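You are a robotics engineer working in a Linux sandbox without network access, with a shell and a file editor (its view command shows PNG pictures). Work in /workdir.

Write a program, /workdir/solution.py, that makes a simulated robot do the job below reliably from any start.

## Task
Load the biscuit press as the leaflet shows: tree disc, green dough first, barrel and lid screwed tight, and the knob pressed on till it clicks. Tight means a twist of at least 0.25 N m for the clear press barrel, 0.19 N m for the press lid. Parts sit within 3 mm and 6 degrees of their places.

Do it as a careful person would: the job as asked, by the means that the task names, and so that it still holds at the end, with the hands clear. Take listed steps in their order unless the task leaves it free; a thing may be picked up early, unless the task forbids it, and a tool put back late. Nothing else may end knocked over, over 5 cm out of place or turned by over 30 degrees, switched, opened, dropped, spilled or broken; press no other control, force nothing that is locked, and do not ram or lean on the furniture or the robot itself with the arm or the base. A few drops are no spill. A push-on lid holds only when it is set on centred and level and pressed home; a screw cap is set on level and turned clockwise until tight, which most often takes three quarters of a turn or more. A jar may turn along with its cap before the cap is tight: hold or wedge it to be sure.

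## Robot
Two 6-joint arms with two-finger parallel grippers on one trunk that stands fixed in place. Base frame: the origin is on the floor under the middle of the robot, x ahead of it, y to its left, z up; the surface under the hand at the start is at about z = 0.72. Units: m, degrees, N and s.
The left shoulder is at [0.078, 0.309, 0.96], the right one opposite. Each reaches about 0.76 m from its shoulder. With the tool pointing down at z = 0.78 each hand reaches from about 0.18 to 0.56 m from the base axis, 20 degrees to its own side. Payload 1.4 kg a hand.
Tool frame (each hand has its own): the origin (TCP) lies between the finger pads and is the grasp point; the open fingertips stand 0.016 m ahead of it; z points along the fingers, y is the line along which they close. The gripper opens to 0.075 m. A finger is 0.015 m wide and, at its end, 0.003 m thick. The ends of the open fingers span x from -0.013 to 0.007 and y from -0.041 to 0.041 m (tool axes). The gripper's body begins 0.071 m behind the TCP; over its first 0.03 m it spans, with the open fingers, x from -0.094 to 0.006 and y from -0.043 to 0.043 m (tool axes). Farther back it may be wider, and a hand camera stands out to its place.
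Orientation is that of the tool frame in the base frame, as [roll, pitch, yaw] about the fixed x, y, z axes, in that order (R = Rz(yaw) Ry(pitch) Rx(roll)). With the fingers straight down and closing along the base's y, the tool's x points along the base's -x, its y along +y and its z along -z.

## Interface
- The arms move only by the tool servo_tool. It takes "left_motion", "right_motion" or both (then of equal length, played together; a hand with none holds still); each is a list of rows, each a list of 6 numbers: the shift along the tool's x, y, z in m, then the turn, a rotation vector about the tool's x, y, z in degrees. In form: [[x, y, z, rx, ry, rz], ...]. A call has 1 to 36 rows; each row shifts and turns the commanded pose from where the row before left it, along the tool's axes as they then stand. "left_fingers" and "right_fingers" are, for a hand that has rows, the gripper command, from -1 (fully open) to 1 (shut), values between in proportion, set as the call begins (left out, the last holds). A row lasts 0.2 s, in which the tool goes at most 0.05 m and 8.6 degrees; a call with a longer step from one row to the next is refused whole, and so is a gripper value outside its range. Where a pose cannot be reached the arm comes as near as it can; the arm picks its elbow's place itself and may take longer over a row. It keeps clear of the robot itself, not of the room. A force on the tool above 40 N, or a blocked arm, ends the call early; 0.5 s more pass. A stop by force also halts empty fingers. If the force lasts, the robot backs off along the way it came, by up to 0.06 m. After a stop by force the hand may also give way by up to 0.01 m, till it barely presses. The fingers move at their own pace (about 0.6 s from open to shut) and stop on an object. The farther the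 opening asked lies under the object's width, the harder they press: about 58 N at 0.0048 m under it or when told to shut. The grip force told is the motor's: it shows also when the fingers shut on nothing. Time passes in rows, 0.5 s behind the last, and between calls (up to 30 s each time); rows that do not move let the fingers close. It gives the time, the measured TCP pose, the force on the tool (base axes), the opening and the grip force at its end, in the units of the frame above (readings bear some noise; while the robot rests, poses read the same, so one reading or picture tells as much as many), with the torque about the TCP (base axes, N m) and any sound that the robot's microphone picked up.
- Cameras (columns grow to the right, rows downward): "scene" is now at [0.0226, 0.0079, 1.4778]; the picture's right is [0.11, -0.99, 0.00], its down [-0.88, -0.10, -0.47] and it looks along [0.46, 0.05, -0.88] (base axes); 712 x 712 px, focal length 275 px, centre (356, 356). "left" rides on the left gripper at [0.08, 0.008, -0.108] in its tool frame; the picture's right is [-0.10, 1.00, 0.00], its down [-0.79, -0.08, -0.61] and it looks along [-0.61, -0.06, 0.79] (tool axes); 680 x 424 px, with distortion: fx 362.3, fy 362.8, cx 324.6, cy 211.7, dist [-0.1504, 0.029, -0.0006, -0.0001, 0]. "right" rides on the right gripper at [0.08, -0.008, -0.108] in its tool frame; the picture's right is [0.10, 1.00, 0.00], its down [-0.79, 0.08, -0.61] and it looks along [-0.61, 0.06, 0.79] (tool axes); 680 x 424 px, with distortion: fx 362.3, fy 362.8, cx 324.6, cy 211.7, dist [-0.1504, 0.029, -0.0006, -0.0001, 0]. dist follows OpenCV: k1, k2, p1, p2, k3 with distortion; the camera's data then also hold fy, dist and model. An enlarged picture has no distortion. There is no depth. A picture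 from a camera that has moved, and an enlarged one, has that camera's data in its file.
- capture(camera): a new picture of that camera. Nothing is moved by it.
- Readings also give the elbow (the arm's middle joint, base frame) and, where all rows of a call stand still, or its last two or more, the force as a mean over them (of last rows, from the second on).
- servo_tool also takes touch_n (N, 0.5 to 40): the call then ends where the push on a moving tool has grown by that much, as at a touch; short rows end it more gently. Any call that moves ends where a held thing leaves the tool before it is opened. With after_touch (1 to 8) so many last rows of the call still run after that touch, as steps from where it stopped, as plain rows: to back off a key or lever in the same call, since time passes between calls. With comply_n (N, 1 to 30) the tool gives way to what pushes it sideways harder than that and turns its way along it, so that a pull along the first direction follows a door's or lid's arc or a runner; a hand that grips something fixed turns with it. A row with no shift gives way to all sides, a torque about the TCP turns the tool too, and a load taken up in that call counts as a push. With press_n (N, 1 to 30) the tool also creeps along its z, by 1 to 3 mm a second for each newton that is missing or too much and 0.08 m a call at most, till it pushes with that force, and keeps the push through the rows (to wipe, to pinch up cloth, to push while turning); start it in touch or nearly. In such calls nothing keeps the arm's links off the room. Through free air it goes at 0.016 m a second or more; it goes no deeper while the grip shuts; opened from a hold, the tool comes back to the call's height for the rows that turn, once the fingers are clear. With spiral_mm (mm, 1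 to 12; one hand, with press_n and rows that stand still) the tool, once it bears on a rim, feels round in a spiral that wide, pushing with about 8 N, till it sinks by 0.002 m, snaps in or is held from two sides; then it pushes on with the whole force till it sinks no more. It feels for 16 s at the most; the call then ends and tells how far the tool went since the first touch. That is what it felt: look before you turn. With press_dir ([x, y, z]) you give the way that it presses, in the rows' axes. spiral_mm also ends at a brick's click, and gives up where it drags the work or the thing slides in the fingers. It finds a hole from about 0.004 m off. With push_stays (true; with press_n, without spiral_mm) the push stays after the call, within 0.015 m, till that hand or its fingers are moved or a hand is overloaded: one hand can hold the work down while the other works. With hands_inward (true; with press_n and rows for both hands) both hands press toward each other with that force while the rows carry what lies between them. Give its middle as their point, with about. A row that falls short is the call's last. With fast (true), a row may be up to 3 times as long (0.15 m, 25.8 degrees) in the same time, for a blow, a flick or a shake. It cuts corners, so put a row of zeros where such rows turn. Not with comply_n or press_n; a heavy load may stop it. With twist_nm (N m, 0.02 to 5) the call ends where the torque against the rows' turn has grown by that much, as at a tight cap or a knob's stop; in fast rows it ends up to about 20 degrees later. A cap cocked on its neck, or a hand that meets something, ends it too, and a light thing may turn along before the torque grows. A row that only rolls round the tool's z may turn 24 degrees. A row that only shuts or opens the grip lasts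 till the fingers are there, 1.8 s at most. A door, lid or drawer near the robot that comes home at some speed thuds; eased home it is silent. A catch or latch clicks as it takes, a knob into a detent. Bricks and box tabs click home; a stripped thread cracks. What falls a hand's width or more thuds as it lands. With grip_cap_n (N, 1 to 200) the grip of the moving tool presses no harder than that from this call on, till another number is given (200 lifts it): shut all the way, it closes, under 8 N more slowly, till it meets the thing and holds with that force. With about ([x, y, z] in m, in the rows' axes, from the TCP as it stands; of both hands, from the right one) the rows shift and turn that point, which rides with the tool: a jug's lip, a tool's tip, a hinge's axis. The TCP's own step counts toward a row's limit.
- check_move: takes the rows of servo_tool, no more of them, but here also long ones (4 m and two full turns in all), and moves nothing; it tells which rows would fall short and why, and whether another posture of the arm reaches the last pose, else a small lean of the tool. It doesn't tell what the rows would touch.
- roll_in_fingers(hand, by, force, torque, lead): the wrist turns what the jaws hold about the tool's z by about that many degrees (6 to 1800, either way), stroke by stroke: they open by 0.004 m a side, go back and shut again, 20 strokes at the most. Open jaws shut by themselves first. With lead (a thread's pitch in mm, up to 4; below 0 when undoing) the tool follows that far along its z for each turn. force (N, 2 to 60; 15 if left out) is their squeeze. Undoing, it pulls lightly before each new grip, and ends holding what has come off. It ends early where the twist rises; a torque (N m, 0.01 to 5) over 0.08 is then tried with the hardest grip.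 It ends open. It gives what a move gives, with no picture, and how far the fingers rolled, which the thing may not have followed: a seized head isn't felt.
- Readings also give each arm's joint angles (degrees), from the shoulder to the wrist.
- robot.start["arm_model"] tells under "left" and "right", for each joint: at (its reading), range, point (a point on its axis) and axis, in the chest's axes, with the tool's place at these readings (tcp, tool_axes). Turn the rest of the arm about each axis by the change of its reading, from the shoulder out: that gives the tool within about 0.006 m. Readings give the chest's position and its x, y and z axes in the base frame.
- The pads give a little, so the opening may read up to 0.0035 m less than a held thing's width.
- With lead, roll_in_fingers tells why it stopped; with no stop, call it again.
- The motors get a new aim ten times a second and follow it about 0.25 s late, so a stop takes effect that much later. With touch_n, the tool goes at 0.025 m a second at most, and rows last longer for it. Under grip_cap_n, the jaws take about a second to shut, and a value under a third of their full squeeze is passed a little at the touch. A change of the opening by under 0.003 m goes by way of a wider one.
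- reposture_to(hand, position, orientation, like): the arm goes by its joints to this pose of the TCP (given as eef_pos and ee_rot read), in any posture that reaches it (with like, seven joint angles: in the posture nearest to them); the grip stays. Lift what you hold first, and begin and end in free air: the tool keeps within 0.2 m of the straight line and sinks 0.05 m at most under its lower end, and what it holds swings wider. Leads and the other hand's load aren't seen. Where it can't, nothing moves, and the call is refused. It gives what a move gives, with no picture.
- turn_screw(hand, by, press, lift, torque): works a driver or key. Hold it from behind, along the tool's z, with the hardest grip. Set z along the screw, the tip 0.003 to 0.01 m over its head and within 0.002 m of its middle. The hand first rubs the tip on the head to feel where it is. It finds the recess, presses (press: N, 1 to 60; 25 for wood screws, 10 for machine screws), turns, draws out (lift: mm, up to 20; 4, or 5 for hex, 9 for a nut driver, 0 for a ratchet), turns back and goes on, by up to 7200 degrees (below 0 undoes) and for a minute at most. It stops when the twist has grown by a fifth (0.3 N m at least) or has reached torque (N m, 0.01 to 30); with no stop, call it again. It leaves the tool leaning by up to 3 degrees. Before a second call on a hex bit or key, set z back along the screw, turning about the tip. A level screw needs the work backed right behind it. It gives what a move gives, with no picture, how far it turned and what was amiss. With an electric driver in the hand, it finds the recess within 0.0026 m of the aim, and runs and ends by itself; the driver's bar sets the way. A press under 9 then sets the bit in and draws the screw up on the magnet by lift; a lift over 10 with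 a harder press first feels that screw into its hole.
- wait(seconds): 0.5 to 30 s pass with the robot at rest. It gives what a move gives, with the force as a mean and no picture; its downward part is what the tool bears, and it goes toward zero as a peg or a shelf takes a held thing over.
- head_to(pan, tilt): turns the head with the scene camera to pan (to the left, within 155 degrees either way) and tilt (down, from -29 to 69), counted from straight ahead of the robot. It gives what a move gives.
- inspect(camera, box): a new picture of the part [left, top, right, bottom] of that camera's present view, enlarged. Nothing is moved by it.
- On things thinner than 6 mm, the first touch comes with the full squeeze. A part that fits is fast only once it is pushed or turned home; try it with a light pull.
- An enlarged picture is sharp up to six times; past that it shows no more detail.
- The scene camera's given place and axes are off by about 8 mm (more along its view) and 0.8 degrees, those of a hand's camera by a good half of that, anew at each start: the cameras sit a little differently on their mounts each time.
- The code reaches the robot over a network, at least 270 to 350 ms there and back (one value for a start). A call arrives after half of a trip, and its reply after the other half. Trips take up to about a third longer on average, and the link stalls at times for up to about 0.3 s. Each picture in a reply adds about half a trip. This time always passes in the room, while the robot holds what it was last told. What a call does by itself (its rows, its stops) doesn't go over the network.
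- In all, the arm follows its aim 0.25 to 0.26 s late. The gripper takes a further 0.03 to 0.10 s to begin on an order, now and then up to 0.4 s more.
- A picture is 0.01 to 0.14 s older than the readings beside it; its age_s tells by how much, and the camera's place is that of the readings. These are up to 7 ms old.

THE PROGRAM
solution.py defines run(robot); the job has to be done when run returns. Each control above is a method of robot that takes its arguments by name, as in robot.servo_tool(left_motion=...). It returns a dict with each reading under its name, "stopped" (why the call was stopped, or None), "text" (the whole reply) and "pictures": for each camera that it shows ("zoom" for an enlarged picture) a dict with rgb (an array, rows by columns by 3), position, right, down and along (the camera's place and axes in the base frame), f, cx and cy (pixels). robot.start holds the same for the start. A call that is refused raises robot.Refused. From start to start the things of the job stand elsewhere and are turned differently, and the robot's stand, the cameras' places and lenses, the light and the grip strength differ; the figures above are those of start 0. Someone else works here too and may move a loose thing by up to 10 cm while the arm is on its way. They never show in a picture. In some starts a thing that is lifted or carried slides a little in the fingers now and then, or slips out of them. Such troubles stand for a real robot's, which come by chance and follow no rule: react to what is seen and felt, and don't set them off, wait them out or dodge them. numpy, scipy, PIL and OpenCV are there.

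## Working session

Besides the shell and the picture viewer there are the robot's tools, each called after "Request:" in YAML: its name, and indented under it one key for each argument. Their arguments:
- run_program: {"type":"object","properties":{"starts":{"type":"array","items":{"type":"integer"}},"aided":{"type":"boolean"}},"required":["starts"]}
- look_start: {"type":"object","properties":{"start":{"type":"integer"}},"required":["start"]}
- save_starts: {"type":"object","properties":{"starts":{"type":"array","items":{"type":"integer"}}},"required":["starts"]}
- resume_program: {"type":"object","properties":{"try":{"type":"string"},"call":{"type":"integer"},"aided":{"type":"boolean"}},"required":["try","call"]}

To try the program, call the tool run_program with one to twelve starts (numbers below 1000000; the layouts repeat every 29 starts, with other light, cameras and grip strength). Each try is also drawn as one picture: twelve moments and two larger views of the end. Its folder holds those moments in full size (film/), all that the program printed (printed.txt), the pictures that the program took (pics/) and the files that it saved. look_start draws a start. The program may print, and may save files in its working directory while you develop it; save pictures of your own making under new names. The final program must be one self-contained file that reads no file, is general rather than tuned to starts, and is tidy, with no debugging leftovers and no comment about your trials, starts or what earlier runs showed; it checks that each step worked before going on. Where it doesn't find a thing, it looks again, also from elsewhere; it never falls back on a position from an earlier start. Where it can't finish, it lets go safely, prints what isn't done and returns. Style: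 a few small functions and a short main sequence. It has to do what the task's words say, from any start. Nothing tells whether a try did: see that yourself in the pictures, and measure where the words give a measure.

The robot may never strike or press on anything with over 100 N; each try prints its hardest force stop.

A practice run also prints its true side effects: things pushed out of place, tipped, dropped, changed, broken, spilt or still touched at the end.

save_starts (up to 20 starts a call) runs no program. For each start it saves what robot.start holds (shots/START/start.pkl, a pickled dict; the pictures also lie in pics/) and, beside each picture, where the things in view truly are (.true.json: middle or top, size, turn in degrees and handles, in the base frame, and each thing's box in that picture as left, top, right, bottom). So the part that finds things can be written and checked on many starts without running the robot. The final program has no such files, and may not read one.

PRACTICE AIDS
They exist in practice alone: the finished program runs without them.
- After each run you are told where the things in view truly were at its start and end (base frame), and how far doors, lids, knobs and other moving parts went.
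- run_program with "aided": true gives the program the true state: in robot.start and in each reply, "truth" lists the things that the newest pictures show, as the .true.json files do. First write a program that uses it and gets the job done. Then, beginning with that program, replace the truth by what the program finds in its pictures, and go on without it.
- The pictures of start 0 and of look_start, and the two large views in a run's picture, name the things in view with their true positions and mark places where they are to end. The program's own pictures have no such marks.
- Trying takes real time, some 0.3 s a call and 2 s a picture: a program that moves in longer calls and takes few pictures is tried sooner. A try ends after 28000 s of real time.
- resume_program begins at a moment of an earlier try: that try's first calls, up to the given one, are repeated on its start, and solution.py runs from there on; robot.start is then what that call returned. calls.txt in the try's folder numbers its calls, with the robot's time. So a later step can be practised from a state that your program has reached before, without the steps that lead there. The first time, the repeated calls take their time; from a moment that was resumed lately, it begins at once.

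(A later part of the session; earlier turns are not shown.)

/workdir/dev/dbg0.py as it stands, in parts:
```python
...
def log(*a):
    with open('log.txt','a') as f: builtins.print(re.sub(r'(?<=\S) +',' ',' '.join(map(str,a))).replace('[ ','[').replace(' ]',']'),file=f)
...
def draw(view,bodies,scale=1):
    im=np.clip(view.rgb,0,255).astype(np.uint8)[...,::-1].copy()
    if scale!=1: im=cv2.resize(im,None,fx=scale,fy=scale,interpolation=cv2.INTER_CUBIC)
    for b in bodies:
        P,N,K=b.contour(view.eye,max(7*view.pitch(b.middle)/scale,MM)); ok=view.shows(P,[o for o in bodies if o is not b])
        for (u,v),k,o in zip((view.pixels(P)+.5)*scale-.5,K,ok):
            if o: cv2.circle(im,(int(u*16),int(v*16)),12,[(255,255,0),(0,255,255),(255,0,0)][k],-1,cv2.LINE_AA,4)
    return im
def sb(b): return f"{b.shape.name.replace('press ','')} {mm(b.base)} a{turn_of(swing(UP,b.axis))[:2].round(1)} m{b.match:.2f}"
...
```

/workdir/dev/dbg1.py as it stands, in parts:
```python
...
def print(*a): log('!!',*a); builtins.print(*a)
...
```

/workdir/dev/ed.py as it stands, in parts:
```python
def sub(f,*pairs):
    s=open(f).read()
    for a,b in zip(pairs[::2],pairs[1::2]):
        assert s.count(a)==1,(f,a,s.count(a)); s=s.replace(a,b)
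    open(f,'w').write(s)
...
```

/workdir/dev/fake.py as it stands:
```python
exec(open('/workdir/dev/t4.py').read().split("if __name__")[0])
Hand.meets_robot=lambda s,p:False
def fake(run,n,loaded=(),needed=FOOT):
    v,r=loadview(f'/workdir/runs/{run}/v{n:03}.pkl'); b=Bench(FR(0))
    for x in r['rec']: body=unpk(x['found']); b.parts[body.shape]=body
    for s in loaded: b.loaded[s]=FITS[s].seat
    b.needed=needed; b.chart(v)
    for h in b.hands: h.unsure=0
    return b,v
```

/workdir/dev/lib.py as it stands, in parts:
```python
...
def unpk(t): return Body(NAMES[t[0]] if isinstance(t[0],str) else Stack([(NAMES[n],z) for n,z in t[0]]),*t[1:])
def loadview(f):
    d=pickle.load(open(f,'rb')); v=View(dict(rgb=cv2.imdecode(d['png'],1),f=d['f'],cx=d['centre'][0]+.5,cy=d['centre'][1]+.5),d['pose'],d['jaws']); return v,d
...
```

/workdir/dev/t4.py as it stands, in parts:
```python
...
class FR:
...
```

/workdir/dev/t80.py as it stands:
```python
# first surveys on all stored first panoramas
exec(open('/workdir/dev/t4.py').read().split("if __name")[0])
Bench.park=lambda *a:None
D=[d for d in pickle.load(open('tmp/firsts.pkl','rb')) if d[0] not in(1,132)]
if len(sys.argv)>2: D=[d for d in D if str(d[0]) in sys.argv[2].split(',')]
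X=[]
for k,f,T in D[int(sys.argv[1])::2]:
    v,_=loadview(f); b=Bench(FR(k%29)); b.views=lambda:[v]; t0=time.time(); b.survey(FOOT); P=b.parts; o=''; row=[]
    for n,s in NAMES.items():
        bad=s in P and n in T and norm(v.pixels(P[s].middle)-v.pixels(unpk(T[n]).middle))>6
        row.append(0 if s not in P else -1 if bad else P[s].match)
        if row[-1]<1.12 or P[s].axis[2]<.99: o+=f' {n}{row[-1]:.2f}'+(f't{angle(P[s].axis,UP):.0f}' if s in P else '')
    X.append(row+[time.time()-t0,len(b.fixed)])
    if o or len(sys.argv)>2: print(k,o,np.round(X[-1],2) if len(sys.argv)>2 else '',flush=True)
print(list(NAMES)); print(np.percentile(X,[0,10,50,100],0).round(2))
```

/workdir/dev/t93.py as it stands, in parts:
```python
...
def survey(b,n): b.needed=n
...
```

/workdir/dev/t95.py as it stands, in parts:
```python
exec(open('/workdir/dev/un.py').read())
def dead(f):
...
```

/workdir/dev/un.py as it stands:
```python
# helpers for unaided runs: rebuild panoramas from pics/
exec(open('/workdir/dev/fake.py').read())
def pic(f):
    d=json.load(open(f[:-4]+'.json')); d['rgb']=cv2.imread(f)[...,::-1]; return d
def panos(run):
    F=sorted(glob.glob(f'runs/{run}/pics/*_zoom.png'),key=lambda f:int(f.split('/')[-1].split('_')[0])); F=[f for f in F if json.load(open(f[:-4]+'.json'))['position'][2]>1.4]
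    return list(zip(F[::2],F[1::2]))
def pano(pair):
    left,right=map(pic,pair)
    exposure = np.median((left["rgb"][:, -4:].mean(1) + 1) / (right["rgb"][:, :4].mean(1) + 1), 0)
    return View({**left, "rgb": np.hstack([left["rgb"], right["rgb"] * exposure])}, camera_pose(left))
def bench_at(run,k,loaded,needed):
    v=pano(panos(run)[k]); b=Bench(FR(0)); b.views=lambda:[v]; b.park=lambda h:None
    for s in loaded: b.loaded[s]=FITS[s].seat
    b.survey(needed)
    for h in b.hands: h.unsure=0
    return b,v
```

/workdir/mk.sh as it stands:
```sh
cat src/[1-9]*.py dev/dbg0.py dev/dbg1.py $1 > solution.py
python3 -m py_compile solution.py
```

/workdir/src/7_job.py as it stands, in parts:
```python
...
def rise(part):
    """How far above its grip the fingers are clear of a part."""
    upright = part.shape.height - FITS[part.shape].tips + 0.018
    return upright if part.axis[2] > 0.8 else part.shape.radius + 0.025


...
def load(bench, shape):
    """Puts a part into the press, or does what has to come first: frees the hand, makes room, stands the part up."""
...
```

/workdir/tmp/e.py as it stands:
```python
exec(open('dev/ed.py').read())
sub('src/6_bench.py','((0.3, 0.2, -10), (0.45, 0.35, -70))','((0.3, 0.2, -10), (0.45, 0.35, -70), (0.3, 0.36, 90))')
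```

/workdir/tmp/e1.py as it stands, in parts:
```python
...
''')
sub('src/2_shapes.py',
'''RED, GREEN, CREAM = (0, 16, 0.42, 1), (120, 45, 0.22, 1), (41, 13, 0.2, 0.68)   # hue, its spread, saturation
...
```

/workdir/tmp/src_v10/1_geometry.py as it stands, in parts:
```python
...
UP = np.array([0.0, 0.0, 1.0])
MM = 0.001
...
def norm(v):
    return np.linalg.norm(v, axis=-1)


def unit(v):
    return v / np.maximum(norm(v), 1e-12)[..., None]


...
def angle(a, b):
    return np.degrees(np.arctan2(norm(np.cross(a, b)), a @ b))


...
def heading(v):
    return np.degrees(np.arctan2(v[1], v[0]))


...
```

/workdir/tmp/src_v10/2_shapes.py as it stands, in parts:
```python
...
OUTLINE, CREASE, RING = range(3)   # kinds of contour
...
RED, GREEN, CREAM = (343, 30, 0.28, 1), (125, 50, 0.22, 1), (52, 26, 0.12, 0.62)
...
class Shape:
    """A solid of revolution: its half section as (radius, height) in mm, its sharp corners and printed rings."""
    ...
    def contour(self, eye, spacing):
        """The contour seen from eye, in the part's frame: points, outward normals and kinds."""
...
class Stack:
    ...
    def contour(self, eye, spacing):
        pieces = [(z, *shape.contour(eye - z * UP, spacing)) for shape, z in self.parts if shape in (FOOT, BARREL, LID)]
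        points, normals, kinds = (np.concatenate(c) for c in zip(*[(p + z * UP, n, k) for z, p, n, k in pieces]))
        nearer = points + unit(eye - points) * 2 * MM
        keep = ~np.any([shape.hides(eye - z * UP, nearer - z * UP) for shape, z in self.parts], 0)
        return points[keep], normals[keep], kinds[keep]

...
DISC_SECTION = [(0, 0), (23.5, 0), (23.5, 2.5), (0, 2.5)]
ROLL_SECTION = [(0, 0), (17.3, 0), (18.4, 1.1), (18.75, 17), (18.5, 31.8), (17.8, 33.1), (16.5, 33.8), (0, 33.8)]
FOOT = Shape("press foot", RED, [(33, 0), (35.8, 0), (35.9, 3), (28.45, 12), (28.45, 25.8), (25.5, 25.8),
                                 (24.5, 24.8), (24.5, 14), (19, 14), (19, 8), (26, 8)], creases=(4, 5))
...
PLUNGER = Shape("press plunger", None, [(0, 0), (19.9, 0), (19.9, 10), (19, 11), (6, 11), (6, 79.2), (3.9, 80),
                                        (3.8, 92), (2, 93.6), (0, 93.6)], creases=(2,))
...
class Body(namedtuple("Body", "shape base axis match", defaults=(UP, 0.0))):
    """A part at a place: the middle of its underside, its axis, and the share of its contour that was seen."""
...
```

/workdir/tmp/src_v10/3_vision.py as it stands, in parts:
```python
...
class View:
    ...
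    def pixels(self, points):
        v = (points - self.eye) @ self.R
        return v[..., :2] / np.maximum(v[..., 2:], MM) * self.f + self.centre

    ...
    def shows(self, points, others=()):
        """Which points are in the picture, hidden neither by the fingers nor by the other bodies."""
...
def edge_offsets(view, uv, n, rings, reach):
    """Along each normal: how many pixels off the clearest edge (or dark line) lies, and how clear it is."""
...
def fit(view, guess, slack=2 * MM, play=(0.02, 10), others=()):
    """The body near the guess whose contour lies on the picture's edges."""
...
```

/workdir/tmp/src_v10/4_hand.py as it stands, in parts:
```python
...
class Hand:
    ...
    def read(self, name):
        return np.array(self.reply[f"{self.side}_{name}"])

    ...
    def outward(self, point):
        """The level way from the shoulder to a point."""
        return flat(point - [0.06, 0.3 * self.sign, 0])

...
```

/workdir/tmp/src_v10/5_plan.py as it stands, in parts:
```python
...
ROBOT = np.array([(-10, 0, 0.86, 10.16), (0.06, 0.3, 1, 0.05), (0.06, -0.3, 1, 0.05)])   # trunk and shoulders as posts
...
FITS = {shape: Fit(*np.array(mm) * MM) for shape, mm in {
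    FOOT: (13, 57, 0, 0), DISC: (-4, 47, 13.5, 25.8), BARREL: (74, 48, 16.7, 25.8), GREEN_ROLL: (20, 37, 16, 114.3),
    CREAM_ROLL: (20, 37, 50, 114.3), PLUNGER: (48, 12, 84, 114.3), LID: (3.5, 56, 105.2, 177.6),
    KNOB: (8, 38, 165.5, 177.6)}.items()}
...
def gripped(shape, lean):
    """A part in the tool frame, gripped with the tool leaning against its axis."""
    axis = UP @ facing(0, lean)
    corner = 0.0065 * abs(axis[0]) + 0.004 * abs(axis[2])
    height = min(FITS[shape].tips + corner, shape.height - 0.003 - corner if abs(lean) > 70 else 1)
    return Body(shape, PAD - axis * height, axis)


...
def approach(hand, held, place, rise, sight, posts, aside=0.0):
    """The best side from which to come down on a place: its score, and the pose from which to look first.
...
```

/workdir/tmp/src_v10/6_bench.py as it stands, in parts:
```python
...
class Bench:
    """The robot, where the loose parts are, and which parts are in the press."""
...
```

View /workdir/tmp/m.png

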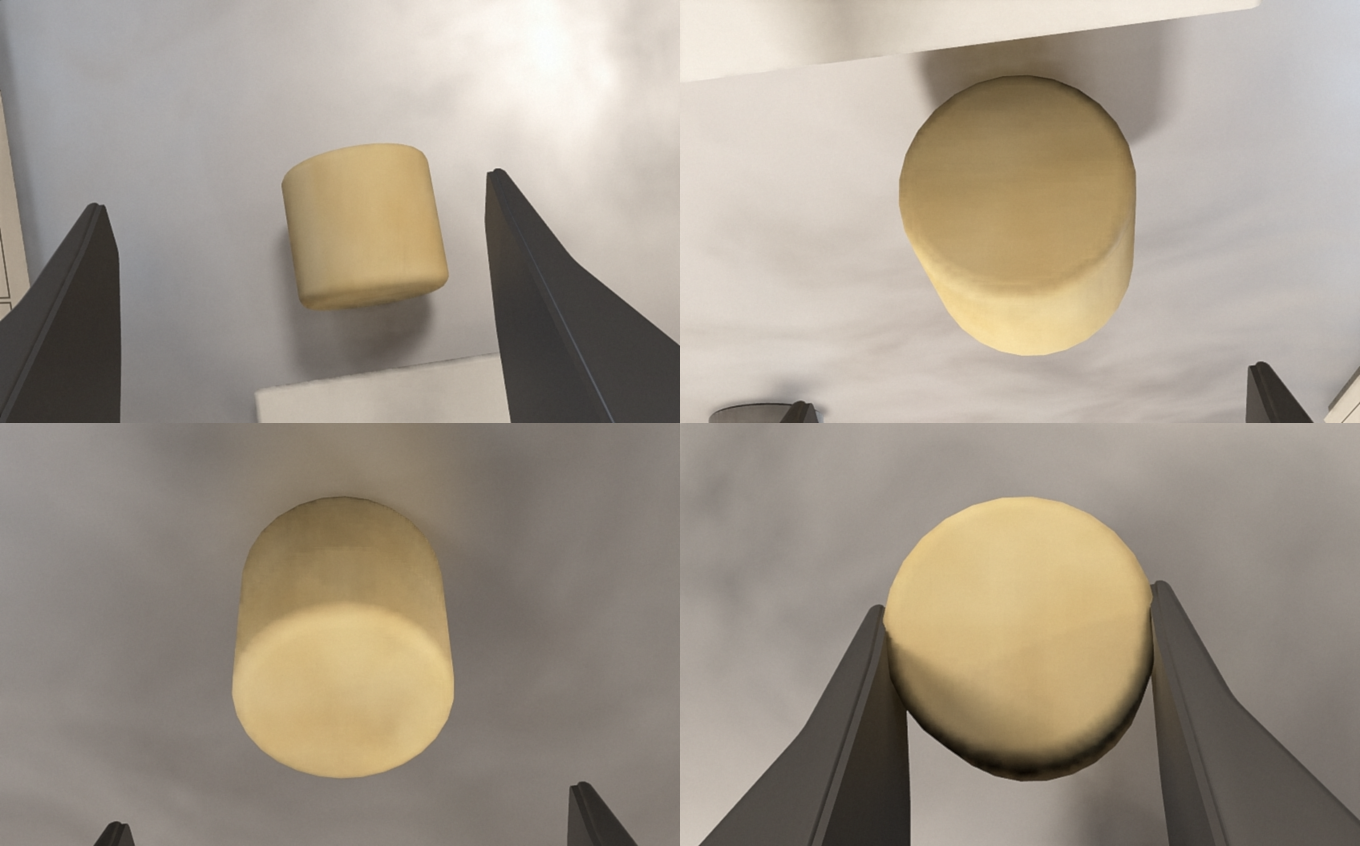

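```bash
cd /workdir && cat > dev/t96.py <<'E'
# silhouette residuals of the roll along its section: upright vs flipped
exec(open('/workdir/dev/un.py').read())
for run in ['063_start85','063_start27','063_start56','063_start26','063_start84','060_start245']:
  for f in sorted(glob.glob(f'runs/{run}/v*.pkl')):
    d=pickle.load(open(f,'rb'))
    R=[r for r in d['rec'] if 'guess' in r and r['found'][0]==('green' if '245' in run else 'cream')]
    if not R: continue
    v,_=loadview(f); b=unpk(R[-1]['found']); oth=[unpk(o) for o in R[-1]['others']]
    if b.match<.6: continue
    o=''
    for x in (b,b.reversed):
        x=fit(v,fit(v,x,MM,others=oth),MM,others=oth); P,N,K=x.contour(v.eye,.5*MM); k=v.shows(P,oth); P,N,K=P[k],N[k],K[k]
        uv=v.pixels(P); n=(v.pixels(P+N*1e-4)-uv)/1e-4; off,cl=edge_offsets(v,uv,unit(n),K==RING,3); e=off/norm(n)*1e3
        o+=f' m{x.match:.2f} e{np.mean(np.minimum(abs(e[cl>6]),.4)):.3f}'
    print(run[-2:],f[-7:-4],f'view {angle(v.eye-b.middle,b.axis):.0f} tilt {angle(b.axis,UP):.0f} y{heading(b.axis):.0f}',o)
E
python3 dev/t96.py
```

```text
85 261 view 29 tilt 88 y95  m0.98 e0.049 m0.98 e0.048
85 266 view 20 tilt 89 y95  m0.99 e0.044 m1.00 e0.038
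85 277 view 7 tilt 1 y33  m1.00 e0.033 m1.00 e0.032
85 291 view 31 tilt 1 y-139  m0.99 e0.065 m0.99 e0.047
85 295 view 37 tilt 1 y-117  m0.94 e0.085 m1.00 e0.052
85 303 view 47 tilt 1 y-54  m0.85 e0.084 m0.98 e0.047
85 306 view 48 tilt 2 y-59  m0.83 e0.101 m0.93 e0.065
85 311 view 48 tilt 0 y24  m0.78 e0.109 m0.92 e0.067
85 314 view 47 tilt 1 y111  m0.99 e0.066 m0.99 e0.055
27 267 view 81 tilt 91 y-86  m0.93 e0.066 m0.94 e0.070
27 272 view 82 tilt 91 y-86  m0.93 e0.061 m0.90 e0.066
27 283 view 79 tilt 1 y-8  m0.94 e0.049 m1.00 e0.038
27 298 view 35 tilt 1 y154  m0.93 e0.081 m0.98 e0.053
27 303 view 38 tilt 1 y136  m0.95 e0.081 m1.00 e0.051
27 313 view 51 tilt 5 y68  m0.78 e0.151 m0.81 e0.129
27 316 view 49 tilt 2 y-147  m0.72 e0.128 m0.91 e0.091
27 321 view 47 tilt 2 y-91  m0.77 e0.130 m0.87 e0.099
27 324 view 45 tilt 3 y-61  m0.87 e0.099 m0.81 e0.093
56 261 view 79 tilt 91 y-85  m0.95 e0.055 m0.98 e0.063
56 267 view 79 tilt 91 y-85  m0.95 e0.055 m0.95 e0.064
56 286 view 75 tilt 2 y116  m0.90 e0.071 m0.94 e0.065
56 289 view 75 tilt 1 y36  m0.86 e0.094 m0.92 e0.068
56 292 view 76 tilt 0 y-17  m0.92 e0.067 m0.91 e0.065
56 295 view 76 tilt 0 y37  m0.98 e0.054 m1.00 e0.050
26 260 view 78 tilt 18 y1  m0.91 e0.078 m0.89 e0.085
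26 270 view 82 tilt 18 y0  m0.95 e0.067 m0.89 e0.087
26 274 view 76 tilt 19 y1  m0.97 e0.057 m0.98 e0.068
26 285 view 86 tilt 20 y-21  m0.95 e0.058 m0.99 e0.051
26 300 view 44 tilt 1 y-38  m0.92 e0.077 m0.96 e0.066
26 304 view 39 tilt 1 y178  m0.97 e0.077 m0.97 e0.069
26 310 view 49 tilt 1 y-119  m0.88 e0.074 m1.00 e0.036
26 313 view 49 tilt 1 y-89  m0.82 e0.088 m0.98 e0.052
26 322 view 49 tilt 1 y154  m0.89 e0.087 m0.97 e0.052
26 326 view 49 tilt 1 y102  m0.85 e0.082 m0.99 e0.048
26 329 view 49 tilt 1 y71  m0.99 e0.042 m1.00 e0.036
84 256 view 69 tilt 18 y2  m0.90 e0.083 m0.90 e0.082
84 260 view 69 tilt 18 y2  m0.97 e0.069 m0.96 e0.070
84 269 view 80 tilt 0 y96  m0.88 e0.072 m0.95 e0.061
84 284 view 55 tilt 1 y-166  m0.94 e0.061 m0.95 e0.063
84 288 view 55 tilt 1 y160  m0.94 e0.064 m0.93 e0.067
84 294 view 66 tilt 1 y-23  m0.90 e0.077 m0.93 e0.078
84 297 view 66 tilt 0 y-95  m0.84 e0.094 m0.92 e0.079
84 303 view 66 tilt 0 y102  m0.83 e0.103 m0.87 e0.087
84 305 view 66 tilt 0 y162  m0.88 e0.106 m0.89 e0.085
84 308 view 65 tilt 1 y130  m0.85 e0.103 m0.87 e0.088
45 239 view 69 tilt 21 y25  m0.91 e0.081 m0.89 e0.089
45 243 view 64 tilt 21 y26  m0.93 e0.066 m0.91 e0.074
45 260 view 32 tilt 1 y169  m0.97 e0.058 m0.99 e0.044
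45 265 view 38 tilt 1 y157  m0.94 e0.080 m1.00 e0.048
45 272 view 46 tilt 1 y-7  m0.87 e0.081 m0.99 e0.042
45 275 view 46 tilt 1 y1  m0.88 e0.077 m1.00 e0.043
45 278 view 46 tilt 0 y-20  m0.89 e0.077 m0.99 e0.045
45 283 view 46 tilt 0 y-56  m0.87 e0.085 m0.94 e0.062
45 286 view 45 tilt 1 y99  m0.96 e0.053 m0.96 e0.042
```

```bash
cd /workdir && cat > dev/t97.py <<'E'
exec(open('/workdir/dev/un.py').read())
D=[]
for run in ['063_start85','063_start27','063_start56','063_start26','063_start84','063_start50','063_start54']:
  for f in sorted(glob.glob(f'runs/{run}/v*.pkl')):
    d=pickle.load(open(f,'rb'))
    R=[r for r in d['rec'] if 'guess' in r and r['found'][0] in('green','cream')]
    if R: D.append((loadview(f)[0],unpk(R[-1]['found']),[unpk(o) for o in R[-1]['others']]))
def sym(half,mid,H=33.8): return [(0,0),*half,(mid,H/2),*[(r,H-z) for r,z in half[::-1]],(0,H)]
for sec in (ROLL_SECTION,sym([(16.5,0),(17.8,.7),(18.5,2)],18.75),sym([(16.5,0),(17.8,.7),(18.5,2)],18.75,34),sym([(16.5,0),(17.9,.6),(18.5,2)],18.7,34),sym([(17.2,0),(18.45,1.3)],18.7,34),sym([(17.1,0),(18.45,1.4)],18.7,33.9)):
    S=Shape('x',CREAM,sec); M=[]
    for v,b,oth in D[::2]:
        x=fit(v,b._replace(shape=S),MM,others=oth); M.append(x.match)
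    print(np.percentile(M,[0,10,50]).round(2),np.mean(M).round(3),sec[:5])
E
python3 dev/t97.py
```

```text
[0.72 0.83 0.92] 0.91 [(0, 0), (17.3, 0), (18.4, 1.1), (18.75, 17), (18.5, 31.8)]
[0.85 0.92 0.99] 0.971 [(0, 0), (16.5, 0), (17.8, 0.7), (18.5, 2), (18.75, 16.9)]
[0.86 0.9  0.99] 0.968 [(0, 0), (16.5, 0), (17.8, 0.7), (18.5, 2), (18.75, 17.0)]
[0.78 0.86 0.94] 0.93 [(0, 0), (16.5, 0), (17.9, 0.6), (18.5, 2), (18.7, 17.0)]
[0.58 0.79 0.88] 0.875 [(0, 0), (17.2, 0), (18.45, 1.3), (18.7, 17.0), (18.45, 32.7)]
[0.65 0.85 0.93] 0.916 [(0, 0), (17.1, 0), (18.45, 1.4), (18.7, 16.95), (18.45, 32.5)]
```

```bash
cd /workdir && python3 - <<'E'
exec(open('dev/ed.py').read())
sub('src/2_shapes.py','''ROLL_SECTION = [(0, 0), (17.3, 0), (18.4, 1.1), (18.75, 17), (18.5, 31.8), (17.8, 33.1), (16.5, 33.8), (0, 33.8)]''',
'''ROLL_SECTION = [(0, 0), (16.5, 0), (17.8, 0.7), (18.5, 2), (18.75, 16.9), (18.5, 31.8), (17.8, 33.1), (16.5, 33.8),
                (0, 33.8)]''')
E
cat dev/t82.py | head -30; (OMP_NUM_THREADS=1 python3 dev/t80.py 0 > tmp/l0.txt 2>&1 & OMP_NUM_THREADS=1 python3 dev/t80.py 1 > tmp/l1.txt 2>&1; wait); cat tmp/l0.txt tmp/l1.txt
```

```text
# false positives: best proof of parts that are already in the press, on late surveys and extra views
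exec(open('/workdir/dev/t4.py').read().split("if __name")[0])
import re
J=[]
for d in sorted(glob.glob('runs/046*')+glob.glob('runs/057*')):
    L=re.findall(r'survey@(\d+)(.*)',open(d+'/log.txt').read())
    L=[int(a) for a,b in L if 'plunger' not in b and 'cream' not in b and 'lid' in b]
    if L: J.append((d,L[0],L[0],(DISC,BARREL,GREEN_ROLL,CREAM_ROLL,PLUNGER)))
J=J[::3]
J+=[('runs/057_start152',n,397,(DISC,BARREL,GREEN_ROLL,CREAM_ROLL)) for n in (382,387,397,459,497)if os.path.exists(f'runs/057_start152/v{n}.pkl')]
J+=[('runs/057_start149',n,478,(DISC,BARREL,GREEN_ROLL,CREAM_ROLL,PLUNGER)) for n in (459,464,469)]
only=sys.argv[2].split(',') if len(sys.argv)>2 else list(NAMES)
for d,n,m,loaded in J[int(sys.argv[1])::2]:
    v,_=loadview(f'{d}/v{n:03}.pkl'); _,r=loadview(f'{d}/v{m:03}.pkl'); b=Bench(FR(0))
    for x in r['rec']: body=unpk(x['found']); b.parts[body.shape]=body
    for s in loaded: b.loaded[s]=FITS[s].seat
    o=''
    for nm,s in NAMES.items():
        if s is FOOT or nm not in only: continue
        taken=[b.press if x.shape is FOOT else x for x in b.parts.values()]
        o+=f' {nm}'+'/'.join(f'{spot(v,[g],CELLS,taken,[]).match*100:.0f}' for g in list(stances(s))[:1 if s.colour is None else None])
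    print(d[5:],n,o,flush=True)
0  green1.14t22 
17  plunger-1.00t0 
158  green1.33t13 
['foot', 'tree', 'star', 'heart', 'barrel', 'green', 'cream', 'lid', 'knob', 'plunger']
[[ 1.27  1.37  1.45  1.44  1.23  1.14  1.16  1.29  1.28 -1.    5.05 29.  ]
 [ 1.35  1.4   1.47  1.46  1.38  1.35  1.35  1.37  1.35  1.4   5.41 30.5 ]
 [ 1.44  1.44  1.49  1.49  1.51  1.42  1.51  1.44  1.4   1.51  6.   43.5 ]
 [ 1.62  1.49  1.5   1.51  1.74  1.49  1.59  1.46  1.44  1.63  7.24 53.  ]]
58  green1.15t20 
71  green1.33t14 
87  green1.15t21 
100  green1.35t13 
145  green1.16t21 
['foot', 'tree', 'star', 'heart', 'barrel', 'green', 'cream', 'lid', 'knob', 'plunger']
[[ 1.34  1.4   1.46  1.43  1.27  1.15  1.25  1.32  1.3   1.21  4.97 25.  ]
 [ 1.37  1.42  1.47  1.46  1.37  1.33  1.47  1.4   1.36  1.43  5.37 27.  ]
 [ 1.46  1.43  1.49  1.49  1.53  1.43  1.53  1.44  1.4   1.56  6.   39.  ]
 [ 1.6   1.48  1.5   1.51  1.77  1.49  1.6   1.46  1.47  1.69  7.63 53.  ]]
```

```bash
cd /workdir && cat > dev/t98.py <<'E'
exec(open('/workdir/dev/un.py').read())
for k,f,T in pickle.load(open('tmp/firsts.pkl','rb')):
    if k==17:
        v,_=loadview(f); b=Bench(FR(k%29)); b.views=lambda:[v]; b.park=lambda h:None; b.survey(FOOT); print(f,sb(b.parts[PLUNGER]),sb(unpk(T['plunger'])))
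        cv2.imwrite('tmp/m.png',draw(v,[b.parts[PLUNGER],unpk(T['plunger'])])[100:600,400:1200])
E
python3 dev/t98.py; (OMP_NUM_THREADS=1 python3 dev/t82.py 0 green,cream > tmp/l0.txt 2>&1 & OMP_NUM_THREADS=1 python3 dev/t82.py 1 green,cream > tmp/l1.txt 2>&1; wait); cat tmp/l0.txt tmp/l1.txt
```

```text
/workdir/runs/042_start17/v011.pkl plunger [ 584.7 -119.4  720. ] a[0. 0.] m1.08 plunger [ 596.8 -122.1  720. ] a[0. 0.] m1.21
046_start58 365  green0/0/0 cream0/39/42
046_start67 348  green0/0/0 cream0/53/47
057_start157 356  green0/0/0 cream0/58/40
057_start184 325  green0/0/0 cream0/35/0
057_start152 387  green0/0/0 cream0/0/0
057_start152 459  green0/0/0 cream0/69/59
057_start149 459  green0/0/0 cream70/54/64
057_start149 469  green0/0/0 cream0/0/0
046_start63 331  green0/0/0 cream0/0/0
046_start71 349  green0/0/0 cream0/0/0
057_start163 374  green0/0/0 cream0/55/45
057_start152 382  green0/0/0 cream0/62/69
057_start152 397  green0/0/0 cream0/0/0
057_start152 497  green0/0/0 cream0/0/0
057_start149 464  green0/0/0 cream77/0/58
```

View /workdir/tmp/m.png

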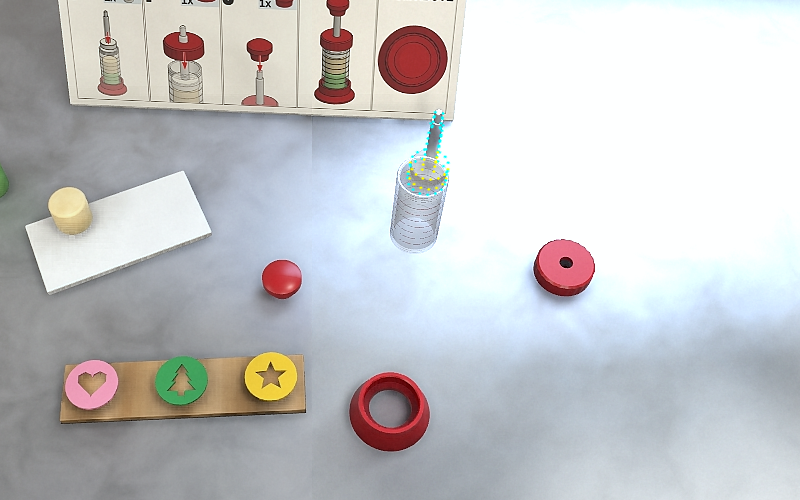

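```bash
cd /workdir && cat > dev/t99.py <<'E'
# reach margin: for each real fetch, how much farther could the part be (drift outward) and still be gripped?
exec(open('/workdir/dev/un.py').read())
import re
h0=Bench(FR(0)).hands
def margin(S,p):
    best_=-99
    for h in h0:
        h.unsure=0; u=unit(h.outward(p))
        if norm(h.outward(p))<.58: return 99
        for m in range(-10,70,5):
            part=Body(S,p+u*m*MM)
            if max(approach(h,gripped(S,l),part,rise(part),part.base,ROBOT)[0] for l in range(30,66,5))<0: break
            best_=max(best_,m)
    return best_
R={}
for f in sorted(glob.glob('runs/05[3-9]*/log.txt')+glob.glob('runs/063*/log.txt')+glob.glob('runs/04[6-9]*/log.txt')):
    k=int(f.split('start')[1].split('/')[0]); t=open(f).read(); done=set()
    for m in re.finditer(r'== fetch (.*)\n(?:(?!==).*\n)*?\s+see@\d+ .*?\[(.*?)\] a\[(.*?)\]',t):
        S=[s for s in FITS if s.name==m[1].strip()][0]
        if S in done: continue
        done.add(S); p=np.array(m[2].split(),float)*MM
        if norm(np.array(m[3].split(),float))>10: continue
        x=margin(S,p)
        if x<45: R.setdefault((k%29,S.name),[]).append(x)
for k in sorted(R): print(k,R[k])
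E
python3 dev/t99.py
```

```text
(0, 'plunger knob') [15, 15, 15]
(1, 'cream dough roll') [35, 35, 35]
(1, 'green dough roll') [40, 40, 40]
(2, 'cream dough roll') [30, 30, 35, 30]
(14, 'cream dough roll') [20, 20]
(14, 'green dough roll') [25, 40]
```

```bash
cd /workdir && cp -r src tmp/src_v11; sh mk.sh; echo "LIMIT=2600" >> solution.py; df -h /workdir | tail -1
```

```text
/dev/vda        252G   18G   65G  21% /
```

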